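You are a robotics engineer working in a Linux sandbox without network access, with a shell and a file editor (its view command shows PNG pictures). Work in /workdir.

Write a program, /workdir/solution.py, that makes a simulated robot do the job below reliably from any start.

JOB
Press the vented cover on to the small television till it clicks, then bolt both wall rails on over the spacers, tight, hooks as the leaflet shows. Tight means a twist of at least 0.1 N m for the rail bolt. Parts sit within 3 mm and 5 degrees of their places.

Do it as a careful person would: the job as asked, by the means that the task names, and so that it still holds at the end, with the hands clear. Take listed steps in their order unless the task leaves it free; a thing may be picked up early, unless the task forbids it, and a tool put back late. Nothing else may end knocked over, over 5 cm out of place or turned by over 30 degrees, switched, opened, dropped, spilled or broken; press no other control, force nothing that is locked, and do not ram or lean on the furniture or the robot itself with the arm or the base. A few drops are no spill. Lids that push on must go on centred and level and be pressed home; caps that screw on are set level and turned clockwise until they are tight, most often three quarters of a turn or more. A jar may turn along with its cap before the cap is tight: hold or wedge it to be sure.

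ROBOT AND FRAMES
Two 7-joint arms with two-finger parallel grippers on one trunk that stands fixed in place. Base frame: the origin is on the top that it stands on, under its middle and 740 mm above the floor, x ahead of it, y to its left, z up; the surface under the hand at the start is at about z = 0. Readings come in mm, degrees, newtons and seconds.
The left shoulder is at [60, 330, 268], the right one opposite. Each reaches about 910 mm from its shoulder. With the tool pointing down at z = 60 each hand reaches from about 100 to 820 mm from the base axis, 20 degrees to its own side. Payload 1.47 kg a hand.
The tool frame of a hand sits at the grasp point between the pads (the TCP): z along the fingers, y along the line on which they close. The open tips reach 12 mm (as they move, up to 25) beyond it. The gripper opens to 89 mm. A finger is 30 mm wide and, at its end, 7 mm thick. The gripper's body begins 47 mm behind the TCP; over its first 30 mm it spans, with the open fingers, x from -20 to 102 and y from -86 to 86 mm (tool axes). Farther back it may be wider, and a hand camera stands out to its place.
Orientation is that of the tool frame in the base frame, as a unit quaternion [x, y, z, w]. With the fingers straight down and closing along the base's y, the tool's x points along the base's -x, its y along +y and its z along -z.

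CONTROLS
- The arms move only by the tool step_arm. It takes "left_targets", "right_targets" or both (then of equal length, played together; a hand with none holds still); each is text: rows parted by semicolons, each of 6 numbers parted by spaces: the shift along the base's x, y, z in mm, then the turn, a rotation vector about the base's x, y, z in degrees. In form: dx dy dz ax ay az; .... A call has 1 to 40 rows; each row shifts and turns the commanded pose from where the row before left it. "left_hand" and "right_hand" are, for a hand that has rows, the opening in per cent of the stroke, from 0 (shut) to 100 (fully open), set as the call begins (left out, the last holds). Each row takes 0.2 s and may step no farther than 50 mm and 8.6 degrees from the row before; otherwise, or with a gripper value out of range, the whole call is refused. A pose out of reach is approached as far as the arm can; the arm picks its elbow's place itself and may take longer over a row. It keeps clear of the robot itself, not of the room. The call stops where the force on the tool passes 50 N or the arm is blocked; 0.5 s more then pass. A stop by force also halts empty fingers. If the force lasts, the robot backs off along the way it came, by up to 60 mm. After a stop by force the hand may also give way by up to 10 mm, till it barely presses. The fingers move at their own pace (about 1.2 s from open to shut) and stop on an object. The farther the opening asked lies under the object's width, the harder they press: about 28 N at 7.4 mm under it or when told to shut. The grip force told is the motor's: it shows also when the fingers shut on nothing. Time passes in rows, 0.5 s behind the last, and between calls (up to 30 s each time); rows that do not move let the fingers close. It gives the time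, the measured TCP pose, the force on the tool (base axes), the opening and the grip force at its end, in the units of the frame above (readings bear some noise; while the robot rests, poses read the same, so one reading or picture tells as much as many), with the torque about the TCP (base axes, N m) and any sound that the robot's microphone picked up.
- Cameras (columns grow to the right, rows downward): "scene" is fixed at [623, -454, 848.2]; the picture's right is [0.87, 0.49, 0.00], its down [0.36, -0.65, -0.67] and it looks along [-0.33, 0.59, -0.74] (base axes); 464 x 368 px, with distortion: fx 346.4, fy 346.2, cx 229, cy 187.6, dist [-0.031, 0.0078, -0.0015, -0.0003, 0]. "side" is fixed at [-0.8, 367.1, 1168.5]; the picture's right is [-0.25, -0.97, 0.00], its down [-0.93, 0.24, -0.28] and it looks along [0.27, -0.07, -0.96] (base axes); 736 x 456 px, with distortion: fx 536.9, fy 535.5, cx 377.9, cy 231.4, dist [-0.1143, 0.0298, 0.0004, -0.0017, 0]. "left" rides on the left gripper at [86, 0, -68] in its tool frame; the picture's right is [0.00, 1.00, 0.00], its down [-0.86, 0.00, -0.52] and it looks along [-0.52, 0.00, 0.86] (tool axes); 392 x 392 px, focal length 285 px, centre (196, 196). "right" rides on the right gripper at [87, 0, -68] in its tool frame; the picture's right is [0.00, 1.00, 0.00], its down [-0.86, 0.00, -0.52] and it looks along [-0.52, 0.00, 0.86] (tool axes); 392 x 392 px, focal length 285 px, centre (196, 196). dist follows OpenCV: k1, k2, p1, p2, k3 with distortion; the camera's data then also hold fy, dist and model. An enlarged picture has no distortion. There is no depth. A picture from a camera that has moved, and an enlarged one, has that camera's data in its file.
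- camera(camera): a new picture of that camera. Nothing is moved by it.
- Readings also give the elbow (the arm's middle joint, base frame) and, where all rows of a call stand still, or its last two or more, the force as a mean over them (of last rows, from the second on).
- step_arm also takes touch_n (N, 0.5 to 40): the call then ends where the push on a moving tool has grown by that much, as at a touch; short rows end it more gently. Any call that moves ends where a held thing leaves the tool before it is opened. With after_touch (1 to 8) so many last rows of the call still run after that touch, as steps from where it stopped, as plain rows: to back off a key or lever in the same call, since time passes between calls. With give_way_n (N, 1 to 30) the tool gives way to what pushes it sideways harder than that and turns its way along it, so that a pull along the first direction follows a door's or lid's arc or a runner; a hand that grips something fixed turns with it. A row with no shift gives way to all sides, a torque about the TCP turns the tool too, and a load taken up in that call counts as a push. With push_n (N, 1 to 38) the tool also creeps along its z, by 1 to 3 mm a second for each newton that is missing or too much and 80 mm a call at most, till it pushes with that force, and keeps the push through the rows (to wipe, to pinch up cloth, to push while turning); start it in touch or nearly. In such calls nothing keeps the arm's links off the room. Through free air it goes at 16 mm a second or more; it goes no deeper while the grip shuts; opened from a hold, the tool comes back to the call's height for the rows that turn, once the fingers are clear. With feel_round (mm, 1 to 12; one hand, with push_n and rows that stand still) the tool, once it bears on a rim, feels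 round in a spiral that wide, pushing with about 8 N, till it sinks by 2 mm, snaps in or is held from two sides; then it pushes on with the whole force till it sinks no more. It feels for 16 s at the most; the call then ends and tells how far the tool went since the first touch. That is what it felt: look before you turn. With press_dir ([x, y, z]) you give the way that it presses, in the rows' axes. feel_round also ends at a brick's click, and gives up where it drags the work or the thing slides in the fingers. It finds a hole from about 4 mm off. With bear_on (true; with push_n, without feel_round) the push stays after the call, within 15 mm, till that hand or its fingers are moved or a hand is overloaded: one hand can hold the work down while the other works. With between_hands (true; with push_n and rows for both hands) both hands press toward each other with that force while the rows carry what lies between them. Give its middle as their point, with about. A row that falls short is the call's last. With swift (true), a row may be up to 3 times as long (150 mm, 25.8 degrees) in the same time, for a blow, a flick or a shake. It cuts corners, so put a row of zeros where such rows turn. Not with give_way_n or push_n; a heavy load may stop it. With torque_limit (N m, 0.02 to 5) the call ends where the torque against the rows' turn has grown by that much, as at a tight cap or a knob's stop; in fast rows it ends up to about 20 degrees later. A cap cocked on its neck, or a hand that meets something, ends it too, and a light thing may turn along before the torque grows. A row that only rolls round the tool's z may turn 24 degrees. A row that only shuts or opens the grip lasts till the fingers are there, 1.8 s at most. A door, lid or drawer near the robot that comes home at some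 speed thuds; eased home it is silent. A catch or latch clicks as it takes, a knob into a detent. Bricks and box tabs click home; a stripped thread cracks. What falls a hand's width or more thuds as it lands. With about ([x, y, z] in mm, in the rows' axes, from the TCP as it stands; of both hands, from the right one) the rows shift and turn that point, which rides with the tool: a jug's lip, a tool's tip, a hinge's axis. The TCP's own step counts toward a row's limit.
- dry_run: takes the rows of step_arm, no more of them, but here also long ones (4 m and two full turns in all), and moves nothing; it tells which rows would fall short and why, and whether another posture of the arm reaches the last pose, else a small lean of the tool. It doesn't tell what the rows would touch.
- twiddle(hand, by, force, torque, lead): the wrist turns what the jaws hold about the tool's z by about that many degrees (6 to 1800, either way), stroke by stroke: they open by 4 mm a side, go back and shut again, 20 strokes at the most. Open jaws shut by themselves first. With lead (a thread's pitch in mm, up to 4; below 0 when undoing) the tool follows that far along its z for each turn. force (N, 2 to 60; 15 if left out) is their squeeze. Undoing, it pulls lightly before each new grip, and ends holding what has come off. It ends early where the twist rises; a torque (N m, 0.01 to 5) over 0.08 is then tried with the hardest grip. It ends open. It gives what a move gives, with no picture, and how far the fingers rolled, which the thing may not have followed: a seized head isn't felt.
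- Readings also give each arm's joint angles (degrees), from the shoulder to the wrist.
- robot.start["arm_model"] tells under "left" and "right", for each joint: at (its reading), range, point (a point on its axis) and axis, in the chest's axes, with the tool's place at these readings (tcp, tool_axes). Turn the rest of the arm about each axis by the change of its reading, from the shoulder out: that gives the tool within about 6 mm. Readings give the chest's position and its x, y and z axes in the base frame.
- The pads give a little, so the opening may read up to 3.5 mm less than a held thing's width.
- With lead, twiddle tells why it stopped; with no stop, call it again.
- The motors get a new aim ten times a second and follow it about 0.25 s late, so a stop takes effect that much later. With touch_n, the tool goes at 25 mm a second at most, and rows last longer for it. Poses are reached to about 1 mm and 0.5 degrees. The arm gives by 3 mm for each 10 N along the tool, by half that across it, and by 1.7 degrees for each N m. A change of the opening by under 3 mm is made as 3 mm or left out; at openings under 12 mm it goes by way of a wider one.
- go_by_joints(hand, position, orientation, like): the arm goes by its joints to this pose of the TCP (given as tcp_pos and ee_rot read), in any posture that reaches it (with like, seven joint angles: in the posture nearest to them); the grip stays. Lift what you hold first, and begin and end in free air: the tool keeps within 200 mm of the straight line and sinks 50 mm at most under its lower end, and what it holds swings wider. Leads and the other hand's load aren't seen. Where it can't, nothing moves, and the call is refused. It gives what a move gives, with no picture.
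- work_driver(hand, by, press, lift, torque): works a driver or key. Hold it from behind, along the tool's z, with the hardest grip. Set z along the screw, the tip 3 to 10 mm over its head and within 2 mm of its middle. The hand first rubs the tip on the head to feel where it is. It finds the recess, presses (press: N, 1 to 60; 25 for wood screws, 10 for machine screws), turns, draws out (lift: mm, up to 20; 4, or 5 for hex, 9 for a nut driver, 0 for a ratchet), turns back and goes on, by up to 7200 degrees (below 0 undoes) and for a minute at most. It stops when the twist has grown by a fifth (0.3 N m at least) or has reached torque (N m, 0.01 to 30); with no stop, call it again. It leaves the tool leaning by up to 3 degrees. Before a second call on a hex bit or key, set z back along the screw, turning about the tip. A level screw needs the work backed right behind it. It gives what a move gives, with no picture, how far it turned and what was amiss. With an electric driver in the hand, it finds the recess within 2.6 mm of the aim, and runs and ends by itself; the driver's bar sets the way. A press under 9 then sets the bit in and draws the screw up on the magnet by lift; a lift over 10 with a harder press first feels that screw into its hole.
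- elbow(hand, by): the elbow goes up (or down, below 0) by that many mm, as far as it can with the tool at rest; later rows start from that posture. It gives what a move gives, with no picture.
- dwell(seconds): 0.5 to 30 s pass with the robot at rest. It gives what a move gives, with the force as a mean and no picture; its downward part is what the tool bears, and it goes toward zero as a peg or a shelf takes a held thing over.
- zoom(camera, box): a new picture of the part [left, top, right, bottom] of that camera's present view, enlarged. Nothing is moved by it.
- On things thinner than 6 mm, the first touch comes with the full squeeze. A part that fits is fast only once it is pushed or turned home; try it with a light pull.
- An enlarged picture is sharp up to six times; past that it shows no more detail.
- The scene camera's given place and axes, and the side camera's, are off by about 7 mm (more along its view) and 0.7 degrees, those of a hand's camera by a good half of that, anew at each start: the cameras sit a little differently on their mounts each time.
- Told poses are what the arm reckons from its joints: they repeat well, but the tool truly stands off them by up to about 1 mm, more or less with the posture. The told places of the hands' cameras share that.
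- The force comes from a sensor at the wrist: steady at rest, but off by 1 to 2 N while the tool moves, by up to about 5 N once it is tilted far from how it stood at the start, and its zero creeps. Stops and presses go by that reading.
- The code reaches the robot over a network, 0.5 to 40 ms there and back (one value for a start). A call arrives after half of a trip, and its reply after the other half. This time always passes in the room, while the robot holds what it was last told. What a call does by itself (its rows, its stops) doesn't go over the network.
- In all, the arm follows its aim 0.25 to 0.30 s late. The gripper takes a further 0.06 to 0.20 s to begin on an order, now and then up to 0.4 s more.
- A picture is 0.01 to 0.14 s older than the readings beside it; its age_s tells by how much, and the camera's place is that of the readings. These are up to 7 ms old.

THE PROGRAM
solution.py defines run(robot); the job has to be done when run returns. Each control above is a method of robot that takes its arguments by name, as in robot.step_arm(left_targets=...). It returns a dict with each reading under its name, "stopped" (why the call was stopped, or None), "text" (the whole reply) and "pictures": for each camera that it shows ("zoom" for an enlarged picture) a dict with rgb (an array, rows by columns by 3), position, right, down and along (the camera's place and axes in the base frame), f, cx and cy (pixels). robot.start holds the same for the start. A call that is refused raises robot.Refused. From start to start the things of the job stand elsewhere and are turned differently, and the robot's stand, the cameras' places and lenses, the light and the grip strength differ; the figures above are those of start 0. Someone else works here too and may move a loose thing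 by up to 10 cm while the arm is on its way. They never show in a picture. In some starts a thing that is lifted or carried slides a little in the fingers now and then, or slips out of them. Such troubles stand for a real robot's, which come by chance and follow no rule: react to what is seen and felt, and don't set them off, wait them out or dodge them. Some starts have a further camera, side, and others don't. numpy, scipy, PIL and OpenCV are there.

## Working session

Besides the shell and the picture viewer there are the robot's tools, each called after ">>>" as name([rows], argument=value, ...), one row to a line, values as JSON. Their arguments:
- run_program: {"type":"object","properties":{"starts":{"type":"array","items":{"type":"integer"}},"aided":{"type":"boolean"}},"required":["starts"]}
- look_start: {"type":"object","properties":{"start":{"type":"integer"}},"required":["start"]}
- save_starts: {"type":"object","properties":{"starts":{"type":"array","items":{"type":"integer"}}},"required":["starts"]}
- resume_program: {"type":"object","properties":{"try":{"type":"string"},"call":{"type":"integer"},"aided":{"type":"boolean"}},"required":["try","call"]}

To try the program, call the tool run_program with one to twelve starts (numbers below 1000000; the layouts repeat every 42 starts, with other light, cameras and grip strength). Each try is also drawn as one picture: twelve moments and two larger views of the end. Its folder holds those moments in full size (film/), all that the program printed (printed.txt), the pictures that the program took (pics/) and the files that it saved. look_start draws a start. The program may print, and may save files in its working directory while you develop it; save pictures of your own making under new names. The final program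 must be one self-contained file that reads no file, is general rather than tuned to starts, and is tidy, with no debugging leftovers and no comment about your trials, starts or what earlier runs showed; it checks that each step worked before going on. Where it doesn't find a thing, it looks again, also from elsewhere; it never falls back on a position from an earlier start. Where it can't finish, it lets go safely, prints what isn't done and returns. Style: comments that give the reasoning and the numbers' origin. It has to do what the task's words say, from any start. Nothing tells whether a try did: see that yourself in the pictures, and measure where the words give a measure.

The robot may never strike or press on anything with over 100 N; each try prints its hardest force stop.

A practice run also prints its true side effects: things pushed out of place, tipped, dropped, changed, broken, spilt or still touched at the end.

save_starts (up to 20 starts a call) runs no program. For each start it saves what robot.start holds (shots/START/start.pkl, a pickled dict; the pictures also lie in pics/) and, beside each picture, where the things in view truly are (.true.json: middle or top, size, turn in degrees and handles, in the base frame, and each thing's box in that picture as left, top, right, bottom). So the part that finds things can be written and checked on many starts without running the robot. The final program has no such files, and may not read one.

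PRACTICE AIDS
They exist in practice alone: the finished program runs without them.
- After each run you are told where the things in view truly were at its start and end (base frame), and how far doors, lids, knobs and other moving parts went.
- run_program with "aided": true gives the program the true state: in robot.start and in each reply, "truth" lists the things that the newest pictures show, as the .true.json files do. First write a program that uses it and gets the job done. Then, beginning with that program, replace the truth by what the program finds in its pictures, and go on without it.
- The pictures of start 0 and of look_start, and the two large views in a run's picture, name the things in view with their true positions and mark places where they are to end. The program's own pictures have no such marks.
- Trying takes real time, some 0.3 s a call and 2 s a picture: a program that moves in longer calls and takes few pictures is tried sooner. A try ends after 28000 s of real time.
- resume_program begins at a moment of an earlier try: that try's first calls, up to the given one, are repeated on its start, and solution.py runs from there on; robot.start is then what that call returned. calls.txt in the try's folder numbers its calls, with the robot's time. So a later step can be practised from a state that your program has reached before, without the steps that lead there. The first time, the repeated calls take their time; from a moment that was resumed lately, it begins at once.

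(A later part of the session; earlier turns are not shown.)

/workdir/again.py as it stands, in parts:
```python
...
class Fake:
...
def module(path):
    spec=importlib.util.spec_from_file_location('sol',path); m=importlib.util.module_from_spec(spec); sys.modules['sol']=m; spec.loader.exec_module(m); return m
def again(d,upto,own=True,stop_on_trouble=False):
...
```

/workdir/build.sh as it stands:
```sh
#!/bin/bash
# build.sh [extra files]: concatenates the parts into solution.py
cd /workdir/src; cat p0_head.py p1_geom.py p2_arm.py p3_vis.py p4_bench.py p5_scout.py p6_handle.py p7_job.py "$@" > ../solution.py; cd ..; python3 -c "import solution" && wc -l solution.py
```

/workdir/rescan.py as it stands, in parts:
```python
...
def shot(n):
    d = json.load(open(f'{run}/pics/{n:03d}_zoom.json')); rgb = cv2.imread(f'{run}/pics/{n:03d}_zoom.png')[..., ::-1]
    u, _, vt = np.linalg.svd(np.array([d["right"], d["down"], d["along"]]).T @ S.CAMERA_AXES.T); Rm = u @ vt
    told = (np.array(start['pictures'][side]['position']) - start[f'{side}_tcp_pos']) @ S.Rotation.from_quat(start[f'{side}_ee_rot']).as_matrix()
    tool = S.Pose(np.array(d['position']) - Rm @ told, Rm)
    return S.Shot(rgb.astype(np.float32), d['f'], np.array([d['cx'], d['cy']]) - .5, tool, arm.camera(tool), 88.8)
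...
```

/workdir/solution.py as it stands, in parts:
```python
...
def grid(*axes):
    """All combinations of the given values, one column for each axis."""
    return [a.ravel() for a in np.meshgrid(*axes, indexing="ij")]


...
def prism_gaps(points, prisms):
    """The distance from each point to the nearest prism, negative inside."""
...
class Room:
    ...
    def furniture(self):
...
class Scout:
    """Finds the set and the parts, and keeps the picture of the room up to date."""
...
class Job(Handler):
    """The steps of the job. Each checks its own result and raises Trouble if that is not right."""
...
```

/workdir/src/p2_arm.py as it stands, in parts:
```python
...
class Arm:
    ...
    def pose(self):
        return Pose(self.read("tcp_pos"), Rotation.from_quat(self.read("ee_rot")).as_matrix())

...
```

>>> run_program(starts=[371,372,373,374,375,376,377,378,379,380,381,382])

```text
start 371: the program ran to its end; ended at 613 s after 427 calls; force stops 0; side effects: none; picture: runs/055_start371/film.png
truly, at the start (base frame, mm): rail spacer middle [456.0, 676.0, 7.0], turned 13.0 degrees; rail spacer middle [475.0, 765.0, 7.0], turned 67.0 degrees; rail spacer middle [420.0, 488.0, 7.0], turned -97.0 degrees; rail spacer middle [465.0, 499.0, 7.0], turned -7.0 degrees; short wall rail middle [184.0, -167.0, 13.0], turned -69.0 degrees; short wall rail middle [140.0, 110.0, 13.0], turned -168.0 degrees; vented cover middle [286.0, 599.0, 19.0], turned -156.0 degrees; rail bolt middle [327.0, -279.0, 13.0], turned -69.0 degrees; rail bolt middle [372.0, -131.0, 13.0], turned 43.0 degrees; rail bolt middle [455.0, -213.0, 13.0], turned -58.0 degrees; rail bolt middle [375.0, -289.0, 13.0], turned -36.0 degrees; electric cross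 screwdriver middle [463.0, -132.0, 159.0], turned -99.0 degrees; way bar (green end pushed in: it drives in; red: o middle [459.0, -131.0, 108.0], slid to 5.0 (shut -5.0, open 5.0); electric cross screwdriver shaft middle [464.0, -132.0, 55.0], turned to 0.0 degrees (shut 0.0, open 360.0); small television middle [357.0, 210.0, 33.0], turned -90.0 degrees; tool block middle [464.0, -132.0, 35.0], turned -99.0 degrees
truly, at the end (base frame, mm): rail spacer middle [401.0, 160.0, 62.0], turned -79.0 degrees; rail spacer middle [300.0, 161.0, 62.0], turned -40.0 degrees; rail spacer middle [400.0, 260.0, 62.0], turned 158.0 degrees; rail spacer middle [300.0, 260.0, 62.0], turned -38.0 degrees; short wall rail middle [351.0, 260.0, 82.0], turned -90.0 degrees; short wall rail middle [351.0, 159.0, 82.0], turned -91.0 degrees; vented cover middle [350.0, 210.0, 56.0], turned -90.0 degrees; rail bolt middle [300.0, 260.0, 62.0], turned -154.0 degrees; rail bolt middle [400.0, 260.0, 62.0], turned -34.0 degrees; rail bolt middle [400.0, 160.0, 62.0], turned -46.0 degrees; rail bolt middle [300.0, 160.0, 62.0], turned -131.0 degrees
truly, parts that move: way bar (green end pushed in: it drives in; red: o slides from -5 (shut) to 5 (open) mm: 5 at the start, 5 to 5 on the way, 5 at the end; electric cross screwdriver shaft turns from 0 (shut) to 360 (open) degrees: 0 at the start, -8533.6 to 0 on the way, -8533.6 at the end
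Done: the cover is on and both rails are bolted tight.

start 372: the program ran to its end; ended at 606 s after 441 calls; force stops 0; side effects: none; picture: runs/055_start372/film.png
truly, at the start (base frame, mm): rail spacer middle [466.0, 368.0, 7.0], turned 48.0 degrees; rail spacer middle [154.0, 51.0, 7.0], turned -139.0 degrees; rail spacer middle [451.0, 320.0, 7.0], turned -122.0 degrees; rail spacer middle [436.0, 197.0, 7.0], turned 100.0 degrees; short wall rail middle [315.0, -487.0, 13.0], turned -88.0 degrees; short wall rail middle [269.0, -554.0, 13.0], turned 90.0 degrees; vented cover middle [270.0, 226.0, 19.0], turned -50.0 degrees; rail bolt middle [82.0, -593.0, 13.0], turned -150.0 degrees; rail bolt middle [226.0, -648.0, 13.0], turned -71.0 degrees; rail bolt middle [422.0, -535.0, 13.0], turned -179.0 degrees; cross screwdriver middle [549.0, 146.0, 15.0], turned -63.0 degrees; small television middle [357.0, -190.0, 33.0], turned -90.0 degrees; leaflet middle [631.0, -190.0, 133.0], turned -90.0 degrees
truly, at the end (base frame, mm): rail spacer middle [401.0, -240.0, 62.0], turned -55.0 degrees; rail spacer middle [401.0, -140.0, 62.0], turned -153.0 degrees; rail spacer middle [301.0, -140.0, 62.0], turned 148.0 degrees; rail spacer middle [301.0, -240.0, 62.0], turned 115.0 degrees; short wall rail middle [351.0, -241.0, 82.0], turned -90.0 degrees; short wall rail middle [351.0, -140.0, 82.0], turned -89.0 degrees; vented cover middle [350.0, -190.0, 56.0], turned -90.0 degrees; rail bolt middle [400.0, -240.0, 62.0], turned 23.0 degrees; coin middle [170.0, 592.0, 209.0], turned -90.0 degrees; coin middle [120.0, 602.0, 209.0], turned -90.0 degrees
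truly, parts that move: way bar (green end pushed in: it drives in; red: o slides from -5 (shut) to 5 (open) mm: 5 at the start, 5 to 5 on the way, 5 at the end; electric cross screwdriver shaft turns from 0 (shut) to 360 (open) degrees: 0 at the start, -7724.4 to 0 on the way, -7724.4 at the end
Done: the cover is on and both rails are bolted tight.

start 373: the program ran to its end; ended at 225 s after 227 calls; force stops 0; side effects: none; picture: runs/055_start373/film.png
truly, at the start (base frame, mm): rail spacer middle [382.0, 603.0, 7.0], turned 119.0 degrees; rail spacer middle [124.0, 409.0, 7.0], turned 28.0 degrees; rail spacer middle [365.0, 526.0, 7.0], turned 167.0 degrees; rail spacer middle [480.0, 468.0, 7.0], turned -171.0 degrees; short wall rail middle [328.0, -78.0, 13.0], turned -84.0 degrees; short wall rail middle [324.0, -145.0, 13.0], turned 89.0 degrees; vented cover middle [182.0, 577.0, 19.0], turned -160.0 degrees; rail bolt middle [176.0, -153.0, 13.0], turned 21.0 degrees; rail bolt middle [166.0, -260.0, 13.0], turned 155.0 degrees; rail bolt middle [429.0, -308.0, 13.0], turned 95.0 degrees; rail bolt middle [429.0, -257.0, 13.0], turned -126.0 degrees; electric cross screwdriver middle [496.0, -159.0, 159.0], turned -97.0 degrees; cross screwdriver middle [500.0, 596.0, 15.0], turned -75.0 degrees; small television middle [357.0, 210.0, 33.0], turned -90.0 degrees; way bar (green end pushed in: it drives in; red: o middle [491.0, -158.0, 108.0], slid to 5.0 (shut -5.0, open 5.0); leaflet middle [631.0, 210.0, 133.0], turned -90.0 degrees
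truly, at the end (base frame, mm): rail spacer middle [300.0, 161.0, 62.0], turned 43.0 degrees; rail spacer middle [300.0, 260.0, 62.0], turned 12.0 degrees; rail spacer middle [401.0, 160.0, 62.0], turned 107.0 degrees; rail spacer middle [480.0, 468.0, 7.0], turned -171.0 degrees; short wall rail middle [328.0, -78.0, 13.0], turned -84.0 degrees; short wall rail middle [324.0, -145.0, 13.0], turned 89.0 degrees; vented cover middle [350.0, 210.0, 56.0], turned -90.0 degrees; rail bolt middle [176.0, -153.0, 13.0], turned 21.0 degrees; rail bolt middle [166.0, -260.0, 13.0], turned 155.0 degrees; rail bolt middle [429.0, -308.0, 13.0], turned 95.0 degrees; rail bolt middle [429.0, -257.0, 13.0], turned -126.0 degrees
truly, parts that move: way bar (green end pushed in: it drives in; red: o slides from -5 (shut) to 5 (open) mm: 5 at the start, 5 to 5 on the way, 5 at the end; electric cross screwdriver shaft turns from 0 (shut) to 360 (open) degrees: 0 at the start, 0 to 0 on the way, 0 at the end
Stopped, as no hand can take a spacer. Not done: set spacer 4, lay the left rail, lay the right rail, put in bolt 1, put in bolt 2, put in bolt 3, put in bolt 4, tighten bolt 1, tighten bolt 2, tighten bolt 3, tighten bolt 4, put the driver back

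start 374: the program ran to its end; ended at 584 s after 407 calls; force stops 0; side effects: none; picture: runs/055_start374/film.png
truly, at the start (base frame, mm): rail spacer middle [497.0, 127.0, 7.0], turned -62.0 degrees; rail spacer middle [294.0, 164.0, 7.0], turned 50.0 degrees; rail spacer middle [413.0, 159.0, 7.0], turned -85.0 degrees; rail spacer middle [123.0, -72.0, 7.0], turned -56.0 degrees; short wall rail middle [330.0, -480.0, 13.0], turned -88.0 degrees; short wall rail middle [50.0, -574.0, 13.0], turned 0.0 degrees; vented cover middle [170.0, 169.0, 19.0], turned -83.0 degrees; rail bolt middle [436.0, -645.0, 13.0], turned -158.0 degrees; rail bolt middle [464.0, -680.0, 13.0], turned 53.0 degrees; rail bolt middle [249.0, -547.0, 13.0], turned 64.0 degrees; small television middle [357.0, -190.0, 33.0], turned -90.0 degrees; leaflet middle [627.0, -189.0, 133.0], turned -91.0 degrees
truly, at the end (base frame, mm): rail spacer middle [301.0, -239.0, 62.0], turned -68.0 degrees; rail spacer middle [300.0, -140.0, 62.0], turned 35.0 degrees; rail spacer middle [400.0, -240.0, 62.0], turned -100.0 degrees; rail spacer middle [399.0, -141.0, 62.0], turned -160.0 degrees; short wall rail middle [349.0, -140.0, 82.0], turned -90.0 degrees; short wall rail middle [351.0, -239.0, 82.0], turned -90.0 degrees; vented cover middle [350.0, -190.0, 56.0], turned -90.0 degrees
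truly, parts that move: way bar (green end pushed in: it drives in; red: o slides from -5 (shut) to 5 (open) mm: 5 at the start, 5 to 5 on the way, 5 at the end; electric cross screwdriver shaft turns from 0 (shut) to 360 (open) degrees: 0 at the start, -7656.7 to 0 on the way, -7656.7 at the end
Done: the cover is on and both rails are bolted tight.

start 375: the program ran to its end; ended at 603 s after 427 calls; force stops 0; side effects: none; picture: runs/055_start375/film.png
truly, at the start (base frame, mm): rail spacer middle [405.0, 725.0, 7.0], turned -130.0 degrees; rail spacer middle [540.0, 465.0, 7.0], turned -124.0 degrees; rail spacer middle [427.0, 600.0, 7.0], turned -164.0 degrees; short wall rail middle [310.0, -74.0, 13.0], turned -87.0 degrees; short wall rail middle [79.0, -186.0, 13.0], turned -43.0 degrees; vented cover middle [198.0, 593.0, 19.0], turned 19.0 degrees; rail bolt middle [386.0, -253.0, 13.0], turned 54.0 degrees; rail bolt middle [467.0, -173.0, 13.0], turned 40.0 degrees; rail bolt middle [239.0, -311.0, 13.0], turned 73.0 degrees; rail bolt middle [322.0, -160.0, 13.0], turned 177.0 degrees; electric cross screwdriver middle [554.0, -115.0, 159.0], turned -93.0 degrees; way bar (green end pushed in: it drives in; red: o middle [549.0, -115.0, 108.0], slid to 5.0 (shut -5.0, open 5.0); small television middle [357.0, 210.0, 33.0], turned -90.0 degrees; electric cross screwdriver shaft middle [555.0, -115.0, 55.0], turned to 0.0 degrees (shut 0.0, open 360.0); job card middle [-20.0, 1032.0, 208.0], turned 0.0 degrees; tool block middle [555.0, -115.0, 35.0], turned -93.0 degrees
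truly, at the end (base frame, mm): rail spacer middle [299.0, 161.0, 62.0], turned 96.0 degrees; rail spacer middle [400.0, 160.0, 62.0], turned -139.0 degrees; rail spacer middle [401.0, 260.0, 62.0], turned 103.0 degrees; short wall rail middle [351.0, 260.0, 82.0], turned -90.0 degrees; short wall rail middle [350.0, 161.0, 82.0], turned -90.0 degrees; vented cover middle [350.0, 211.0, 56.0], turned -90.0 degrees; rail bolt middle [300.0, 161.0, 62.0], turned 19.0 degrees; rail bolt middle [300.0, 261.0, 62.0], turned 146.0 degrees; rail bolt middle [400.0, 161.0, 62.0], turned 128.0 degrees; rail bolt middle [400.0, 261.0, 62.0], turned 97.0 degrees
truly, parts that move: way bar (green end pushed in: it drives in; red: o slides from -5 (shut) to 5 (open) mm: 5 at the start, 5 to 5 on the way, 5 at the end; electric cross screwdriver shaft turns from 0 (shut) to 360 (open) degrees: 0 at the start, -7590.4 to 0 on the way, -7590.4 at the end
Done: the cover is on and both rails are bolted tight.

start 376: the program ran to its end; ended at 614 s after 420 calls; force stops 0; side effects: none; picture: runs/055_start376/film.png
truly, at the start (base frame, mm): rail spacer middle [411.0, 766.0, 7.0], turned 21.0 degrees; rail spacer middle [427.0, 726.0, 7.0], turned 69.0 degrees; rail spacer middle [358.0, 567.0, 7.0], turned -127.0 degrees; rail spacer middle [377.0, 664.0, 7.0], turned -151.0 degrees; short wall rail middle [231.0, -81.0, 13.0], turned 86.0 degrees; short wall rail middle [299.0, -147.0, 13.0], turned 87.0 degrees; vented cover middle [208.0, 577.0, 19.0], turned 160.0 degrees; rail bolt middle [456.0, -52.0, 13.0], turned 165.0 degrees; rail bolt middle [425.0, -230.0, 13.0], turned 37.0 degrees; rail bolt middle [403.0, -291.0, 13.0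], turned -127.0 degrees; rail bolt middle [99.0, -93.0, 13.0], turned 167.0 degrees; electric cross screwdriver middle [553.0, -132.0, 159.0], turned -130.0 degrees; way bar (green end pushed in: it drives in; red: o middle [550.0, -129.0, 108.0], slid to 5.0 (shut -5.0, open 5.0); electric cross screwdriver shaft middle [554.0, -133.0, 55.0], turned to 0.0 degrees (shut 0.0, open 360.0); leaflet middle [630.0, 197.0, 133.0], turned -89.0 degrees; tool block middle [554.0, -133.0, 35.0], turned -130.0 degrees
truly, at the end (base frame, mm): rail spacer middle [300.0, 160.0, 62.0], turned -39.0 degrees; rail spacer middle [401.0, 160.0, 62.0], turned -30.0 degrees; rail spacer middle [401.0, 259.0, 62.0], turned -170.0 degrees; rail spacer middle [301.0, 259.0, 62.0], turned 104.0 degrees; short wall rail middle [351.0, 160.0, 82.0], turned -90.0 degrees; short wall rail middle [351.0, 259.0, 82.0], turned -90.0 degrees; vented cover middle [350.0, 209.0, 56.0], turned -90.0 degrees; rail bolt middle [300.0, 259.0, 62.0], turned 29.0 degrees; rail bolt middle [400.0, 159.0, 62.0], turned -29.0 degrees; rail bolt middle [300.0, 159.0, 62.0], turned -174.0 degrees; rail bolt middle [400.0, 259.0, 62.0], turned -102.0 degrees
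truly, parts that move: way bar (green end pushed in: it drives in; red: o slides from -5 (shut) to 5 (open) mm: 5 at the start, 5 to 5 on the way, 5 at the end; electric cross screwdriver shaft turns from 0 (shut) to 360 (open) degrees: 0 at the start, -7638.9 to 0 on the way, -7638.9 at the end
Done: the cover is on and both rails are bolted tight.

start 377: the program ran to its end; ended at 562 s after 409 calls; force stops 0; side effects: none; picture: runs/055_start377/film.png
truly, at the start (base frame, mm): rail spacer middle [358.0, 692.0, 7.0], turned -80.0 degrees; rail spacer middle [372.0, 606.0, 7.0], turned -169.0 degrees; rail spacer middle [418.0, 511.0, 7.0], turned -159.0 degrees; rail spacer middle [177.0, 437.0, 7.0], turned 82.0 degrees; short wall rail middle [91.0, -193.0, 13.0], turned 52.0 degrees; short wall rail middle [348.0, -120.0, 13.0], turned 79.0 degrees; vented cover middle [208.0, 641.0, 19.0], turned 52.0 degrees; rail bolt middle [377.0, -348.0, 13.0], turned -93.0 degrees; electric cross screwdriver middle [515.0, -97.0, 159.0], turned -87.0 degrees; way bar (green end pushed in: it drives in; red: o middle [510.0, -97.0, 108.0], slid to 5.0 (shut -5.0, open 5.0); electric cross screwdriver shaft middle [516.0, -97.0, 55.0], turned to 0.0 degrees (shut 0.0, open 360.0); tool block middle [516.0, -97.0, 35.0], turned -87.0 degrees; leaflet middle [631.0, 210.0, 133.0], turned -90.0 degrees; coin middle [170.0, 992.0, 209.0], turned -90.0 degrees; job card middle [-20.0, 1032.0, 208.0], turned 0.0 degrees; small television middle [357.0, 210.0, 33.0], turned -90.0 degrees
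truly, at the end (base frame, mm): rail spacer middle [300.0, 160.0, 62.0], turned 159.0 degrees; rail spacer middle [400.0, 159.0, 62.0], turned 115.0 degrees; rail spacer middle [301.0, 260.0, 62.0], turned 143.0 degrees; rail spacer middle [400.0, 259.0, 62.0], turned 0.0 degrees; short wall rail middle [351.0, 159.0, 82.0], turned -90.0 degrees; short wall rail middle [351.0, 259.0, 82.0], turned -90.0 degrees; vented cover middle [350.0, 210.0, 56.0], turned -90.0 degrees; rail bolt middle [300.0, 160.0, 62.0], turned -107.0 degrees
truly, parts that move: way bar (green end pushed in: it drives in; red: o slides from -5 (shut) to 5 (open) mm: 5 at the start, 5 to 5 on the way, 5 at the end; electric cross screwdriver shaft turns from 0 (shut) to 360 (open) degrees: 0 at the start, -7589.7 to 0 on the way, -7589.7 at the end
Done: the cover is on and both rails are bolted tight.

start 378: the program ran to its end; ended at 644 s after 476 calls; force stops 0; side effects: none; picture: runs/055_start378/film.png
truly, at the start (base frame, mm): rail spacer middle [448.0, 501.0, 7.0], turned 147.0 degrees; rail spacer middle [109.0, 399.0, 7.0], turned 117.0 degrees; rail spacer middle [419.0, 715.0, 7.0], turned -97.0 degrees; rail spacer middle [370.0, 727.0, 7.0], turned -1.0 degrees; short wall rail middle [330.0, -80.0, 13.0], turned -88.0 degrees; short wall rail middle [283.0, -153.0, 13.0], turned -102.0 degrees; vented cover middle [309.0, 559.0, 19.0], turned 99.0 degrees; rail bolt middle [227.0, -310.0, 13.0], turned 180.0 degrees; rail bolt middle [169.0, 4.0, 13.0], turned 62.0 degrees; rail bolt middle [477.0, -190.0, 13.0], turned 119.0 degrees; rail bolt middle [152.0, -133.0, 13.0], turned 131.0 degrees; electric cross screwdriver middle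 [620.0, -105.0, 159.0], turned -119.0 degrees; coin middle [170.0, 992.0, 209.0], turned -90.0 degrees; way bar (green end pushed in: it drives in; red: o middle [616.0, -103.0, 108.0], slid to 5.0 (shut -5.0, open 5.0); leaflet middle [631.0, 210.0, 133.0], turned -90.0 degrees; tool block middle [621.0, -105.0, 35.0], turned -119.0 degrees
truly, at the end (base frame, mm): rail spacer middle [300.0, 260.0, 62.0], turned 131.0 degrees; rail spacer middle [301.0, 159.0, 62.0], turned 127.0 degrees; rail spacer middle [401.0, 160.0, 62.0], turned -105.0 degrees; short wall rail middle [350.0, 260.0, 82.0], turned -90.0 degrees; short wall rail middle [351.0, 160.0, 82.0], turned -90.0 degrees; vented cover middle [350.0, 210.0, 56.0], turned -90.0 degrees; rail bolt middle [400.0, 160.0, 62.0], turned -167.0 degrees; rail bolt middle [400.0, 260.0, 62.0], turned -57.0 degrees; rail bolt middle [300.0, 160.0, 62.0], turned 67.0 degrees; rail bolt middle [300.0, 260.0, 62.0], turned -5.0 degrees
truly, parts that move: way bar (green end pushed in: it drives in; red: o slides from -5 (shut) to 5 (open) mm: 5 at the start, 5 to 5 on the way, 5 at the end; electric cross screwdriver shaft turns from 0 (shut) to 360 (open) degrees: -0 at the start, -7714.4 to -0 on the way, -7714.4 at the end
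Done: the cover is on and both rails are bolted tight.

start 379: the program ran to its end; ended at 596 s after 444 calls; force stops 0; side effects: none; picture: runs/055_start379/film.png
truly, at the start (base frame, mm): rail spacer middle [364.0, 669.0, 7.0], turned 159.0 degrees; rail spacer middle [539.0, 448.0, 7.0], turned 27.0 degrees; rail spacer middle [485.0, 637.0, 7.0], turned 161.0 degrees; rail spacer middle [127.0, 443.0, 7.0], turned -172.0 degrees; short wall rail middle [210.0, -85.0, 13.0], turned -88.0 degrees; short wall rail middle [318.0, -145.0, 13.0], turned 92.0 degrees; vented cover middle [206.0, 605.0, 19.0], turned -70.0 degrees; rail bolt middle [107.0, 67.0, 13.0], turned -137.0 degrees; rail bolt middle [86.0, -123.0, 13.0], turned -90.0 degrees; rail bolt middle [105.0, 14.0, 13.0], turned -166.0 degrees; rail bolt middle [135.0, -222.0, 13.0], turned -115.0 degrees; electric cross screwdriver middle [525.0, -151.0, 159.0], turned -112.0 degrees; way bar (green end pushed in: it drives in; red: o middle [520.0, -149.0, 108.0], slid to 5.0 (shut -5.0, open 5.0); small television middle [357.0, 210.0, 33.0], turned -90.0 degrees; leaflet middle [631.0, 210.0, 133.0], turned -90.0 degrees; electric cross screwdriver shaft middle [525.0, -151.0, 55.0], turned to 0.0 degrees (shut 0.0, open 360.0)
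truly, at the end (base frame, mm): rail spacer middle [400.0, 160.0, 62.0], turned 167.0 degrees; rail spacer middle [300.0, 261.0, 62.0], turned -97.0 degrees; rail spacer middle [300.0, 160.0, 62.0], turned 70.0 degrees; rail spacer middle [401.0, 261.0, 62.0], turned 131.0 degrees; short wall rail middle [350.0, 160.0, 82.0], turned -90.0 degrees; short wall rail middle [351.0, 260.0, 82.0], turned -90.0 degrees; vented cover middle [350.0, 211.0, 56.0], turned -90.0 degrees; rail bolt middle [400.0, 260.0, 62.0], turned 165.0 degrees; rail bolt middle [400.0, 160.0, 62.0], turned -103.0 degrees; rail bolt middle [300.0, 261.0, 62.0], turned 90.0 degrees; rail bolt middle [300.0, 161.0, 62.0], turned 177.0 degrees
truly, parts that move: way bar (green end pushed in: it drives in; red: o slides from -5 (shut) to 5 (open) mm: 5 at the start, 5 to 5 on the way, 5 at the end; electric cross screwdriver shaft turns from 0 (shut) to 360 (open) degrees: 0 at the start, -7582.7 to 0 on the way, -7582.7 at the end
Done: the cover is on and both rails are bolted tight.

start 380: the program ran to its end; ended at 545 s after 401 calls; force stops 0; side effects: none; picture: runs/055_start380/film.png
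truly, at the start (base frame, mm): rail spacer middle [406.0, 657.0, 7.0], turned 47.0 degrees; rail spacer middle [353.0, 520.0, 7.0], turned -51.0 degrees; rail spacer middle [403.0, 579.0, 7.0], turned -54.0 degrees; rail spacer middle [440.0, 556.0, 7.0], turned -172.0 degrees; short wall rail middle [315.0, -86.0, 13.0], turned -88.0 degrees; short wall rail middle [327.0, -164.0, 13.0], turned 90.0 degrees; vented cover middle [198.0, 562.0, 19.0], turned 117.0 degrees; rail bolt middle [378.0, -326.0, 13.0], turned 105.0 degrees; rail bolt middle [328.0, -291.0, 13.0], turned 96.0 degrees; rail bolt middle [335.0, -323.0, 13.0], turned -32.0 degrees; rail bolt middle [141.0, -68.0, 13.0], turned 54.0 degrees; electric cross screwdriver middle [507.0, -171.0, 159.0], turned -106.0 degrees; way bar (green end pushed in: it drives in; red: o middle [503.0, -170.0, 108.0], slid to 5.0 (shut -5.0, open 5.0); small television middle [357.0, 210.0, 33.0], turned -90.0 degrees; electric cross screwdriver shaft middle [508.0, -171.0, 55.0], turned to 0.0 degrees (shut 0.0, open 360.0); cross screwdriver middle [540.0, 583.0, 15.0], turned -120.0 degrees
truly, at the end (base frame, mm): rail spacer middle [401.0, 260.0, 62.0], turned 60.0 degrees; rail spacer middle [301.0, 260.0, 62.0], turned -51.0 degrees; rail spacer middle [401.0, 159.0, 62.0], turned -114.0 degrees; rail spacer middle [300.0, 160.0, 62.0], turned 98.0 degrees; short wall rail middle [351.0, 259.0, 82.0], turned -90.0 degrees; short wall rail middle [350.0, 160.0, 82.0], turned -90.0 degrees; vented cover middle [351.0, 210.0, 56.0], turned -90.0 degrees; rail bolt middle [301.0, 160.0, 62.0], turned 15.0 degrees; rail bolt middle [301.0, 260.0, 62.0], turned 9.0 degrees; rail bolt middle [401.0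, 160.0, 62.0], turned -62.0 degrees; rail bolt middle [401.0, 260.0, 62.0], turned -80.0 degrees
truly, parts that move: way bar (green end pushed in: it drives in; red: o slides from -5 (shut) to 5 (open) mm: 5 at the start, 5 to 5 on the way, 5 at the end; electric cross screwdriver shaft turns from 0 (shut) to 360 (open) degrees: 0 at the start, -7677.5 to 0 on the way, -7677.5 at the end
Done: the cover is on and both rails are bolted tight.

start 381: the program ran to its end; ended at 579 s after 406 calls; force stops 0; side effects: none; picture: runs/055_start381/film.png
truly, at the start (base frame, mm): rail spacer middle [437.0, 248.0, 7.0], turned 95.0 degrees; rail spacer middle [330.0, 202.0, 7.0], turned 22.0 degrees; rail spacer middle [379.0, 316.0, 7.0], turned 42.0 degrees; rail spacer middle [543.0, 353.0, 7.0], turned 90.0 degrees; short wall rail middle [316.0, -484.0, 13.0], turned -87.0 degrees; short wall rail middle [357.0, -546.0, 13.0], turned 86.0 degrees; vented cover middle [192.0, 155.0, 19.0], turned 18.0 degrees; rail bolt middle [166.0, -531.0, 13.0], turned -178.0 degrees; rail bolt middle [447.0, -442.0, 13.0], turned -117.0 degrees; rail bolt middle [410.0, -601.0, 13.0], turned -112.0 degrees; rail bolt middle [460.0, -608.0, 13.0], turned -19.0 degrees; cross screwdriver middle [523.0, 169.0, 15.0], turned -105.0 degrees; leaflet middle [631.0, -190.0, 133.0], turned -90.0 degrees; small television middle [357.0, -190.0, 33.0], turned -90.0 degrees
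truly, at the end (base frame, mm): rail spacer middle [400.0, -240.0, 62.0], turned 50.0 degrees; rail spacer middle [399.0, -140.0, 62.0], turned -8.0 degrees; rail spacer middle [299.0, -140.0, 62.0], turned -18.0 degrees; rail spacer middle [300.0, -241.0, 62.0], turned -29.0 degrees; short wall rail middle [350.0, -140.0, 82.0], turned -90.0 degrees; short wall rail middle [350.0, -240.0, 82.0], turned -90.0 degrees; vented cover middle [350.0, -190.0, 56.0], turned -90.0 degrees; rail bolt middle [300.0, -140.0, 62.0], turned 168.0 degrees; rail bolt middle [400.0, -140.0, 62.0], turned -95.0 degrees; rail bolt middle [400.0, -240.0, 62.0], turned -152.0 degrees; rail bolt middle [300.0, -240.0, 62.0], turned 52.0 degrees; coin middle [170.0, 592.0, 209.0], turned -90.0 degrees; coin middle [120.0, 602.0, 209.0], turned -90.0 degrees
truly, parts that move: way bar (green end pushed in: it drives in; red: o slides from -5 (shut) to 5 (open) mm: 5 at the start, 5 to 5 on the way, 5 at the end; electric cross screwdriver shaft turns from 0 (shut) to 360 (open) degrees: 0 at the start, -7632.7 to 0 on the way, -7632.7 at the end
Done: the cover is on and both rails are bolted tight.

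start 382: the program ran to its end; ended at 605 s after 425 calls; force stops 0; side effects: none; picture: runs/055_start382/film.png
truly, at the start (base frame, mm): rail spacer middle [379.0, 564.0, 7.0], turned -138.0 degrees; rail spacer middle [374.0, 701.0, 7.0], turned -26.0 degrees; rail spacer middle [426.0, 675.0, 7.0], turned -62.0 degrees; rail spacer middle [335.0, 486.0, 7.0], turned -32.0 degrees; short wall rail middle [264.0, -61.0, 13.0], turned -90.0 degrees; short wall rail middle [349.0, -154.0, 13.0], turned 94.0 degrees; vented cover middle [201.0, 567.0, 19.0], turned -178.0 degrees; rail bolt middle [503.0, -295.0, 13.0], turned 141.0 degrees; rail bolt middle [95.0, -72.0, 13.0], turned -61.0 degrees; rail bolt middle [93.0, -201.0, 13.0], turned -75.0 degrees; rail bolt middle [538.0, -251.0, 13.0], turned -28.0 degrees; electric cross screwdriver middle [564.0, -123.0, 159.0], turned -104.0 degrees; way bar (green end pushed in: it drives in; red: o middle [560.0, -121.0, 108.0], slid to 5.0 (shut -5.0, open 5.0); coin middle [120.0, 1002.0, 209.0], turned -90.0 degrees; small television middle [357.0, 210.0, 33.0], turned -90.0 degrees; coin middle [170.0, 992.0, 209.0], turned -90.0 degrees
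truly, at the end (base frame, mm): rail spacer middle [299.0, 260.0, 62.0], turned 161.0 degrees; rail spacer middle [399.0, 160.0, 62.0], turned -116.0 degrees; rail spacer middle [300.0, 160.0, 62.0], turned -152.0 degrees; rail spacer middle [400.0, 260.0, 62.0], turned -32.0 degrees; short wall rail middle [350.0, 260.0, 82.0], turned -90.0 degrees; short wall rail middle [350.0, 160.0, 82.0], turned -90.0 degrees; vented cover middle [350.0, 211.0, 56.0], turned -90.0 degrees; rail bolt middle [300.0, 161.0, 62.0], turned -175.0 degrees; rail bolt middle [400.0, 261.0, 62.0], turned -121.0 degrees; rail bolt middle [300.0, 261.0, 62.0], turned 117.0 degrees; rail bolt middle [400.0, 161.0, 62.0], turned -62.0 degrees
truly, parts that move: way bar (green end pushed in: it drives in; red: o slides from -5 (shut) to 5 (open) mm: 5 at the start, 5 to 5 on the way, 5 at the end; electric cross screwdriver shaft turns from 0 (shut) to 360 (open) degrees: 0 at the start, -8640 to 0 on the way, -8640 at the end
Done: the cover is on and both rails are bolted tight.
```

```bash
cd /workdir && sed -n '135,232p' runs/055_start373/calls.txt | awk '{printf "%s:%s ", $1, substr($4,1,4)}'; echo; ls runs/055_start373/pics/*.png | tail -62 | xargs -n1 basename | cut -c1-3 | tr '\n' ' '; cat rescan.py
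```

```text
135:zoom 136:dry_ 137:step 138:zoom 139:step 140:step 141:step 142:zoom 143:step 144:zoom 145:go_b 146:zoom 147:zoom 148:step 149:step 150:step 151:step 152:zoom 153:go_b 154:step 155:zoom 156:zoom 157:zoom 158:zoom 159:zoom 160:go_b 161:zoom 162:zoom 163:zoom 164:zoom 165:zoom 166:go_b 167:zoom 168:zoom 169:zoom 170:zoom 171:zoom 172:go_b 173:zoom 174:zoom 175:zoom 176:zoom 177:zoom 178:go_b 179:zoom 180:zoom 181:zoom 182:zoom 183:zoom 184:go_b 185:zoom 186:zoom 187:zoom 188:zoom 189:zoom 190:go_b 191:zoom 192:zoom 193:zoom 194:zoom 195:zoom 196:go_b 197:zoom 198:zoom 199:zoom 200:zoom 201:zoom 202:go_b 203:zoom 204:zoom 205:zoom 206:zoom 207:zoom 208:go_b 209:zoom 210:zoom 211:zoom 212:zoom 213:zoom 214:go_b 215:zoom 216:zoom 217:zoom 218:zoom 219:zoom 220:go_b 221:zoom 222:zoom 223:zoom 224:zoom 225:zoom 226:go_b 227:go_b 
171 177 181 182 183 184 185 187 188 189 190 191 193 194 195 196 197 199 200 201 202 203 206 207 208 209 210 212 213 214 215 216 218 219 220 221 222 225 226 227 228 229 231 232 233 234 235 237 238 239 240 241 243 244 245 246 247 250 251 252 253 254 """rescan.py RUN side 'camera_error' 'tv' first_pic... : scan a final-build run's panoramas again"""
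import sys, json, pickle, cv2, numpy as np
import solution as S
run, side = sys.argv[1], sys.argv[2]
err, tv = np.array(eval(sys.argv[3])), eval(sys.argv[4])
start = pickle.load(open(sys.argv[5], 'rb'))[0]
class R:
    Refused = Exception
R.start = start
job = S.Job(R); job.room.tv = S.level(*tv)
arm = [a for a in job.arms if a.side == side][0]; arm.camera_error = err
def shot(n):
    d = json.load(open(f'{run}/pics/{n:03d}_zoom.json')); rgb = cv2.imread(f'{run}/pics/{n:03d}_zoom.png')[..., ::-1]
    u, _, vt = np.linalg.svd(np.array([d["right"], d["down"], d["along"]]).T @ S.CAMERA_AXES.T); Rm = u @ vt
    told = (np.array(start['pictures'][side]['position']) - start[f'{side}_tcp_pos']) @ S.Rotation.from_quat(start[f'{side}_ee_rot']).as_matrix()
    tool = S.Pose(np.array(d['position']) - Rm @ told, Rm)
    return S.Shot(rgb.astype(np.float32), d['f'], np.array([d['cx'], d['cy']]) - .5, tool, arm.camera(tool), 88.8)
ims = []
for n in map(int, sys.argv[6:]):
    shots = [shot(n + i) for i in range(4)]
    a, b, c, d = (s.rgb for s in shots)
    upper = np.hstack([a, b * a[:, -2:].sum() / b[:, :2].sum()]); lower = np.hstack([c, d * c[:, -2:].sum() / d[:, :2].sum()])
    p = S.replace(shots[0], rgb=np.vstack([upper, lower * upper[-2:].sum() / lower[:2].sum()]))
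    job.scan(p); ims.append(p.rgb[..., ::-1].clip(0, 255).astype(np.uint8))
    print(n, [(t.kind, t.middle().round().tolist(), round(t.pose.tilt)) + ((np.round(t.shape[0][2:4]).tolist(),) if t.kind == 'other' else ()) for t in job.room.things])
cv2.imwrite('v/a.png', cv2.resize(np.hstack(ims), None, fx=.5, fy=.5, interpolation=cv2.INTER_AREA))
job.room.surveyed = True
for t in job.loose('rail'):
    g = job.plan_grasp(t, list(S.grips(t)), [job.seat('rail', 0, 1)])
    print(t.pose.p.round(), g and g.arm.side)
```

```bash
cd /workdir && cat > /tmp/m3.py <<'EOF'
import sys,cv2,numpy as np,os
run=sys.argv[1]; cols=int(sys.argv[2]); S=int(sys.argv[3]); ims=[]
for a in sys.argv[4:]:
    n=int(a.rstrip('p')); rd=lambda k:cv2.imread(f'{run}/pics/{k:03d}_zoom.png')
    im=np.vstack([np.hstack([rd(n),rd(n+1)]),np.hstack([rd(n+2),rd(n+3)])]) if a.endswith('p') else rd(n)
    im=cv2.resize(im,(S,S),interpolation=cv2.INTER_AREA); im=(255*(im/255.)**0.7).astype(np.uint8)
    cv2.putText(im,a,(3,15),0,0.5,(0,255,255),1); ims.append(im)
while len(ims)%cols: ims.append(np.zeros_like(ims[0]))
cv2.imwrite('v/a.png',np.vstack([np.hstack(ims[i:i+cols]) for i in range(0,len(ims),cols)]))
EOF
python3 /tmp/m3.py runs/055_start373 3 440 181p 185 187p 191 193p 197
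```

```text
(no output)
```

View /workdir/v/a.png

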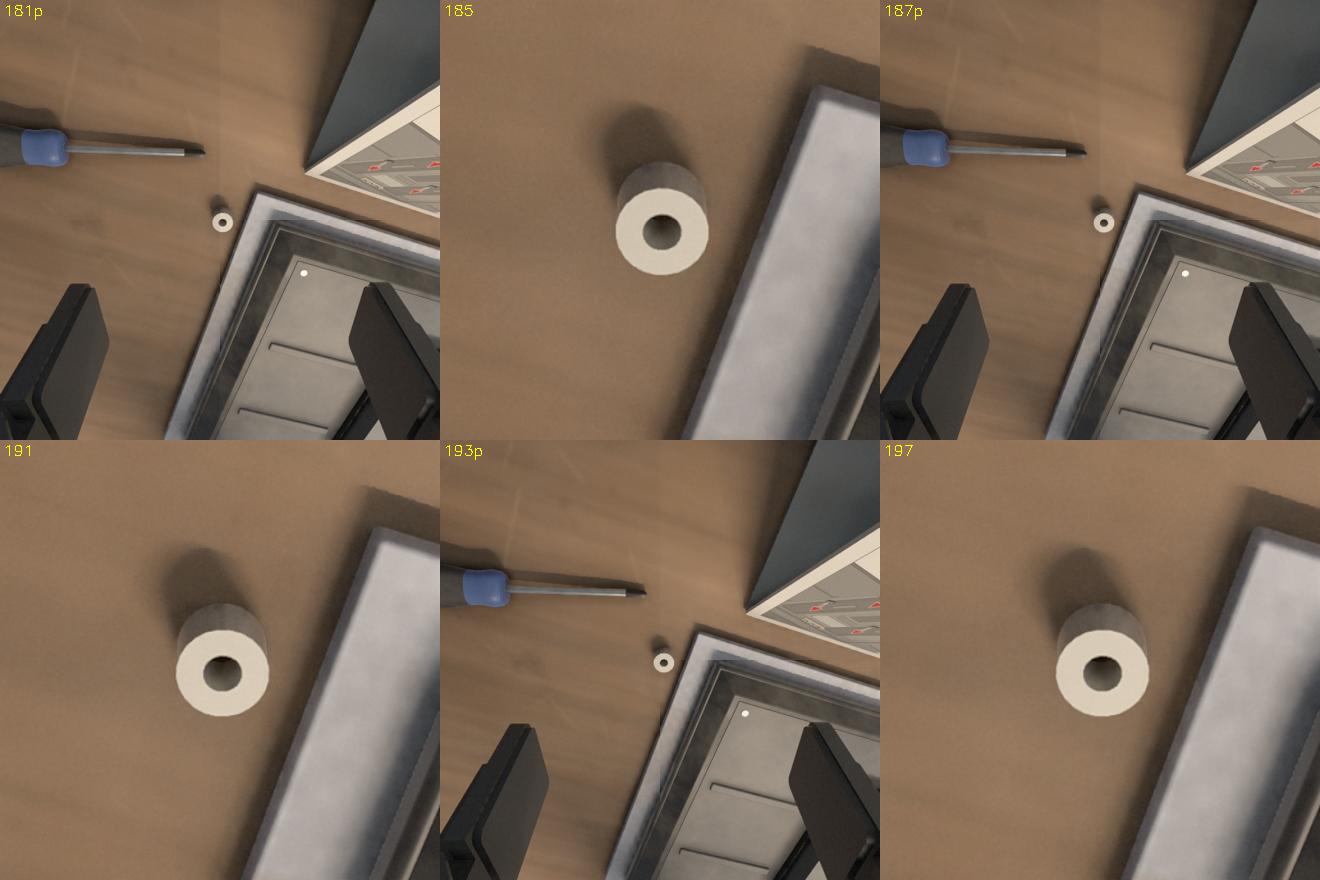

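```bash
cd /workdir && ./build.sh dev.py
```

```text
2302 solution.py
```

>>> run_program(starts=[373])

```text
start 373: the program ran to its end; ended at 244 s after 244 calls; force stops 0; side effects: none; picture: runs/056_start373/film.png
truly, at the start (base frame, mm): rail spacer middle [382.0, 603.0, 7.0], turned 119.0 degrees; rail spacer middle [124.0, 409.0, 7.0], turned 28.0 degrees; rail spacer middle [365.0, 526.0, 7.0], turned 167.0 degrees; rail spacer middle [480.0, 468.0, 7.0], turned -171.0 degrees; short wall rail middle [328.0, -78.0, 13.0], turned -84.0 degrees; short wall rail middle [324.0, -145.0, 13.0], turned 89.0 degrees; vented cover middle [182.0, 577.0, 19.0], turned -160.0 degrees; rail bolt middle [176.0, -153.0, 13.0], turned 21.0 degrees; rail bolt middle [166.0, -260.0, 13.0], turned 155.0 degrees; rail bolt middle [429.0, -308.0, 13.0], turned 95.0 degrees; rail bolt middle [429.0, -257.0, 13.0], turned -126.0 degrees; electric cross screwdriver middle [496.0, -159.0, 159.0], turned -97.0 degrees; cross screwdriver middle [500.0, 596.0, 15.0], turned -75.0 degrees; small television middle [357.0, 210.0, 33.0], turned -90.0 degrees; way bar (green end pushed in: it drives in; red: o middle [491.0, -158.0, 108.0], slid to 5.0 (shut -5.0, open 5.0); leaflet middle [631.0, 210.0, 133.0], turned -90.0 degrees
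truly, at the end (base frame, mm): rail spacer middle [300.0, 160.0, 62.0], turned 44.0 degrees; rail spacer middle [301.0, 260.0, 62.0], turned 12.0 degrees; rail spacer middle [400.0, 160.0, 62.0], turned 111.0 degrees; rail spacer middle [480.0, 468.0, 7.0], turned -171.0 degrees; short wall rail middle [328.0, -78.0, 13.0], turned -84.0 degrees; short wall rail middle [324.0, -145.0, 13.0], turned 89.0 degrees; vented cover middle [350.0, 210.0, 56.0], turned -90.0 degrees; rail bolt middle [176.0, -153.0, 13.0], turned 21.0 degrees; rail bolt middle [166.0, -260.0, 13.0], turned 155.0 degrees; rail bolt middle [429.0, -308.0, 13.0], turned 95.0 degrees; rail bolt middle [429.0, -257.0, 13.0], turned -126.0 degrees
truly, parts that move: way bar (green end pushed in: it drives in; red: o slides from -5 (shut) to 5 (open) mm: 5 at the start, 5 to 5 on the way, 5 at the end; electric cross screwdriver shaft turns from 0 (shut) to 360 (open) degrees: 0 at the start, 0 to 0 on the way, 0 at the end
176 TROUBLE fit_spacer (3,) no hand can take a spacer
182 TROUBLE fit_spacer (3,) no hand can take a spacer
188 TROUBLE fit_spacer (3,) no hand can take a spacer
194 TROUBLE fit_spacer (3,) no hand can take a spacer
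200 TROUBLE fit_spacer (3,) no hand can take a spacer
206 TROUBLE fit_spacer (3,) no hand can take a spacer
212 TROUBLE fit_spacer (3,) no hand can take a spacer
218 TROUBLE fit_spacer (3,) no hand can take a spacer
224 TROUBLE fit_spacer (3,) no hand can take a spacer
230 TROUBLE fit_spacer (3,) no hand can take a spacer
236 TROUBLE fit_spacer (3,) no hand can take a spacer
242 TROUBLE fit_spacer (3,) no hand can take a spacer
Stopped, as no hand can take a spacer. Not done: set spacer 4, lay the left rail, lay the right rail, put in bolt 1, put in bolt 2, put in bolt 3, put in bolt 4, tighten bolt 1, tighten bolt 2, tighten bolt 3, tighten bolt 4, put the driver back
calls 244 cpu 46
```

```bash
cd /workdir && cat > /tmp/d.py <<'EOF'
import sys; sys.path.insert(0,'/workdir')
from again import *
import pickle
m,job=again('runs/056_start373',177)
s=dict(tv=(job.room.tv.p,job.room.tv.R),
      things=[(t.kind,t.pose.p,t.pose.R,t.shape,t.fitted,t.certain,t.on_set) for t in job.room.things],
      readings={k:v for k,v in job.link.readings.items() if k!='pictures'}, start={k:v for k,v in job.link.robot.start.items() if k!='pictures'})
pickle.dump(s,open('/tmp/373.pkl','wb'))
for t in job.room.things:
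    if not t.fitted and t.pose.p[1]>300: print(t.kind,t.pose.p.round(1),round(t.pose.yaw),round(t.pose.tilt),np.round(t.shape[0],1),t.certain)
EOF
time python3 /tmp/d.py
```

```text
other [502.5 600.7   0. ] 17 0 [  0.    0.   18.7 100.2   0.    0.   32. ] False
spacer [479.8 468.5   0. ] 0 0 [ 0  0  0  0  8  0 14] True
other [134.8 797.9   0. ] 0 0 [ 0.   0.  31.5  4.9  0.   0.  32. ] False
other [482.2 450.8   0. ] 55 0 [ 0.   0.  22.5 39.2  0.   0.  32. ] False
real	0m21.311s
user	0m20.991s
sys	0m0.324s
```

```bash
cd /workdir && cat > /tmp/f.py <<'EOF'
import sys; sys.path.insert(0,'/workdir')
from again import *
import pickle,os
def go(d):
    m=module(d+'/solution.py'); m.peek=lambda a:None
    f=Fake(d,int(os.environ.get('UPTO',130))); job=m.Job(f); m.note=lambda *a:None
    old=m.Scout.scan; out=[]
    def scan(self,shot,close_up=False):
        before=[t for t in self.room.things if t.kind=='other']
        v=old(self,shot,close_up)
        for t in self.room.things:
            if t.kind=='other' and t not in before:
                pts=t.pose(np.column_stack(m.grid(np.linspace(-1,1,9)*t.shape[0][2],np.linspace(-1,1,9)*t.shape[0][3],[1.])))
                out.append(f"{f.n}:{t.pose.p[:2].round().astype(int).tolist()}{np.round(t.shape[0][2:4]).astype(int).tolist()}f{(m.prism_gaps(pts,self.room.furniture())<0).mean():.2f}")
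                if os.environ.get('SHOW') and abs(t.pose.p[0]-482)<5:
                    im=np.hstack([shot.rgb[...,::-1],np.dstack([v.strange*255]*3)]); cv2.imwrite('v/a.png',cv2.resize(im.clip(0,255).astype(np.uint8),(1200,600)))
        return v
    m.Scout.scan=scan
    try: job.run()
    except End: pass
    print(d[-3:],'tv',job.room.tv.p[:2].round().astype(int).tolist(),*out,flush=True)
for d in sys.argv[1:]: go(d)
EOF
SHOW=1 UPTO=177 python3 /tmp/f.py runs/056_start373; (OMP_NUM_THREADS=1 python3 /tmp/f.py runs/053* > /tmp/f1.txt & OMP_NUM_THREADS=1 python3 /tmp/f.py runs/054* > /tmp/f2.txt; wait); cat /tmp/f1.txt /tmp/f2.txt
```

```text
373 tv [350, 210] 51:[502, 601][19, 100]f0.00 61:[135, 798][31, 5]f0.00 114:[482, 451][22, 39]f0.40
347 tv [350, 210] 53:[499, 606][19, 100]f0.00
348 tv [350, 110] 50:[538, 498][20, 101]f0.00 59:[168, 698][31, 4]f0.00
349 tv [350, -190] 45:[555, 162][25, 102]f0.00
350 tv [301, 111] 51:[542, 470][104, 19]f0.00
351 tv [350, 60] 51:[601, 429][101, 18]f0.00
352 tv [350, 110] 51:[643, 453][22, 100]f0.00
353 tv [350, 60] 51:[594, 428][21, 100]f0.00
354 tv [349, -91] 47:[545, 242][21, 101]f0.00
355 tv [350, 110] 50:[522, 503][20, 101]f0.00
356 tv [350, 10] 51:[586, 396][21, 100]f0.00
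357 tv [350, 210] 54:[458, 581][101, 19]f0.00 66:[665, 438][12, 6]f0.00
358 tv [350, 210] 53:[559, 608][20, 104]f0.00 65:[686, 447][5, 8]f0.00
359 tv [350, 210] 53:[538, 575][21, 100]f0.00
360 tv [300, 160] 49:[479, 536][101, 19]f0.00 59:[176, 753][8, 31]f0.00 59:[74, 755][33, 9]f0.00 83:[308, 484][13, 6]f0.00
361 tv [300, -140] 45:[507, 229][22, 102]f0.00
362 tv [351, 10] 50:[598, 387][22, 101]f0.00 50:[95, 125][12, 9]f0.00
363 tv [349, 111] 50:[540, 505][102, 19]f0.00
364 tv [350, 110] 50:[561, 492][102, 21]f0.00
365 tv [300, 160] 50:[535, 504][21, 102]f0.00
366 tv [350, 210] 51:[552, 582][19, 99]f0.00 119:[295, 804][7, 30]f0.00
367 tv [350, 210] 51:[540, 569][22, 104]f0.00
368 tv [350, 10] 48:[540, 400][18, 101]f0.00
369 tv [350, -190] 47:[532, 211][24, 103]f0.00 68:[157, 397][31, 4]f0.00
370 tv [350, 110] 55:[502, 496][19, 101]f0.00
```

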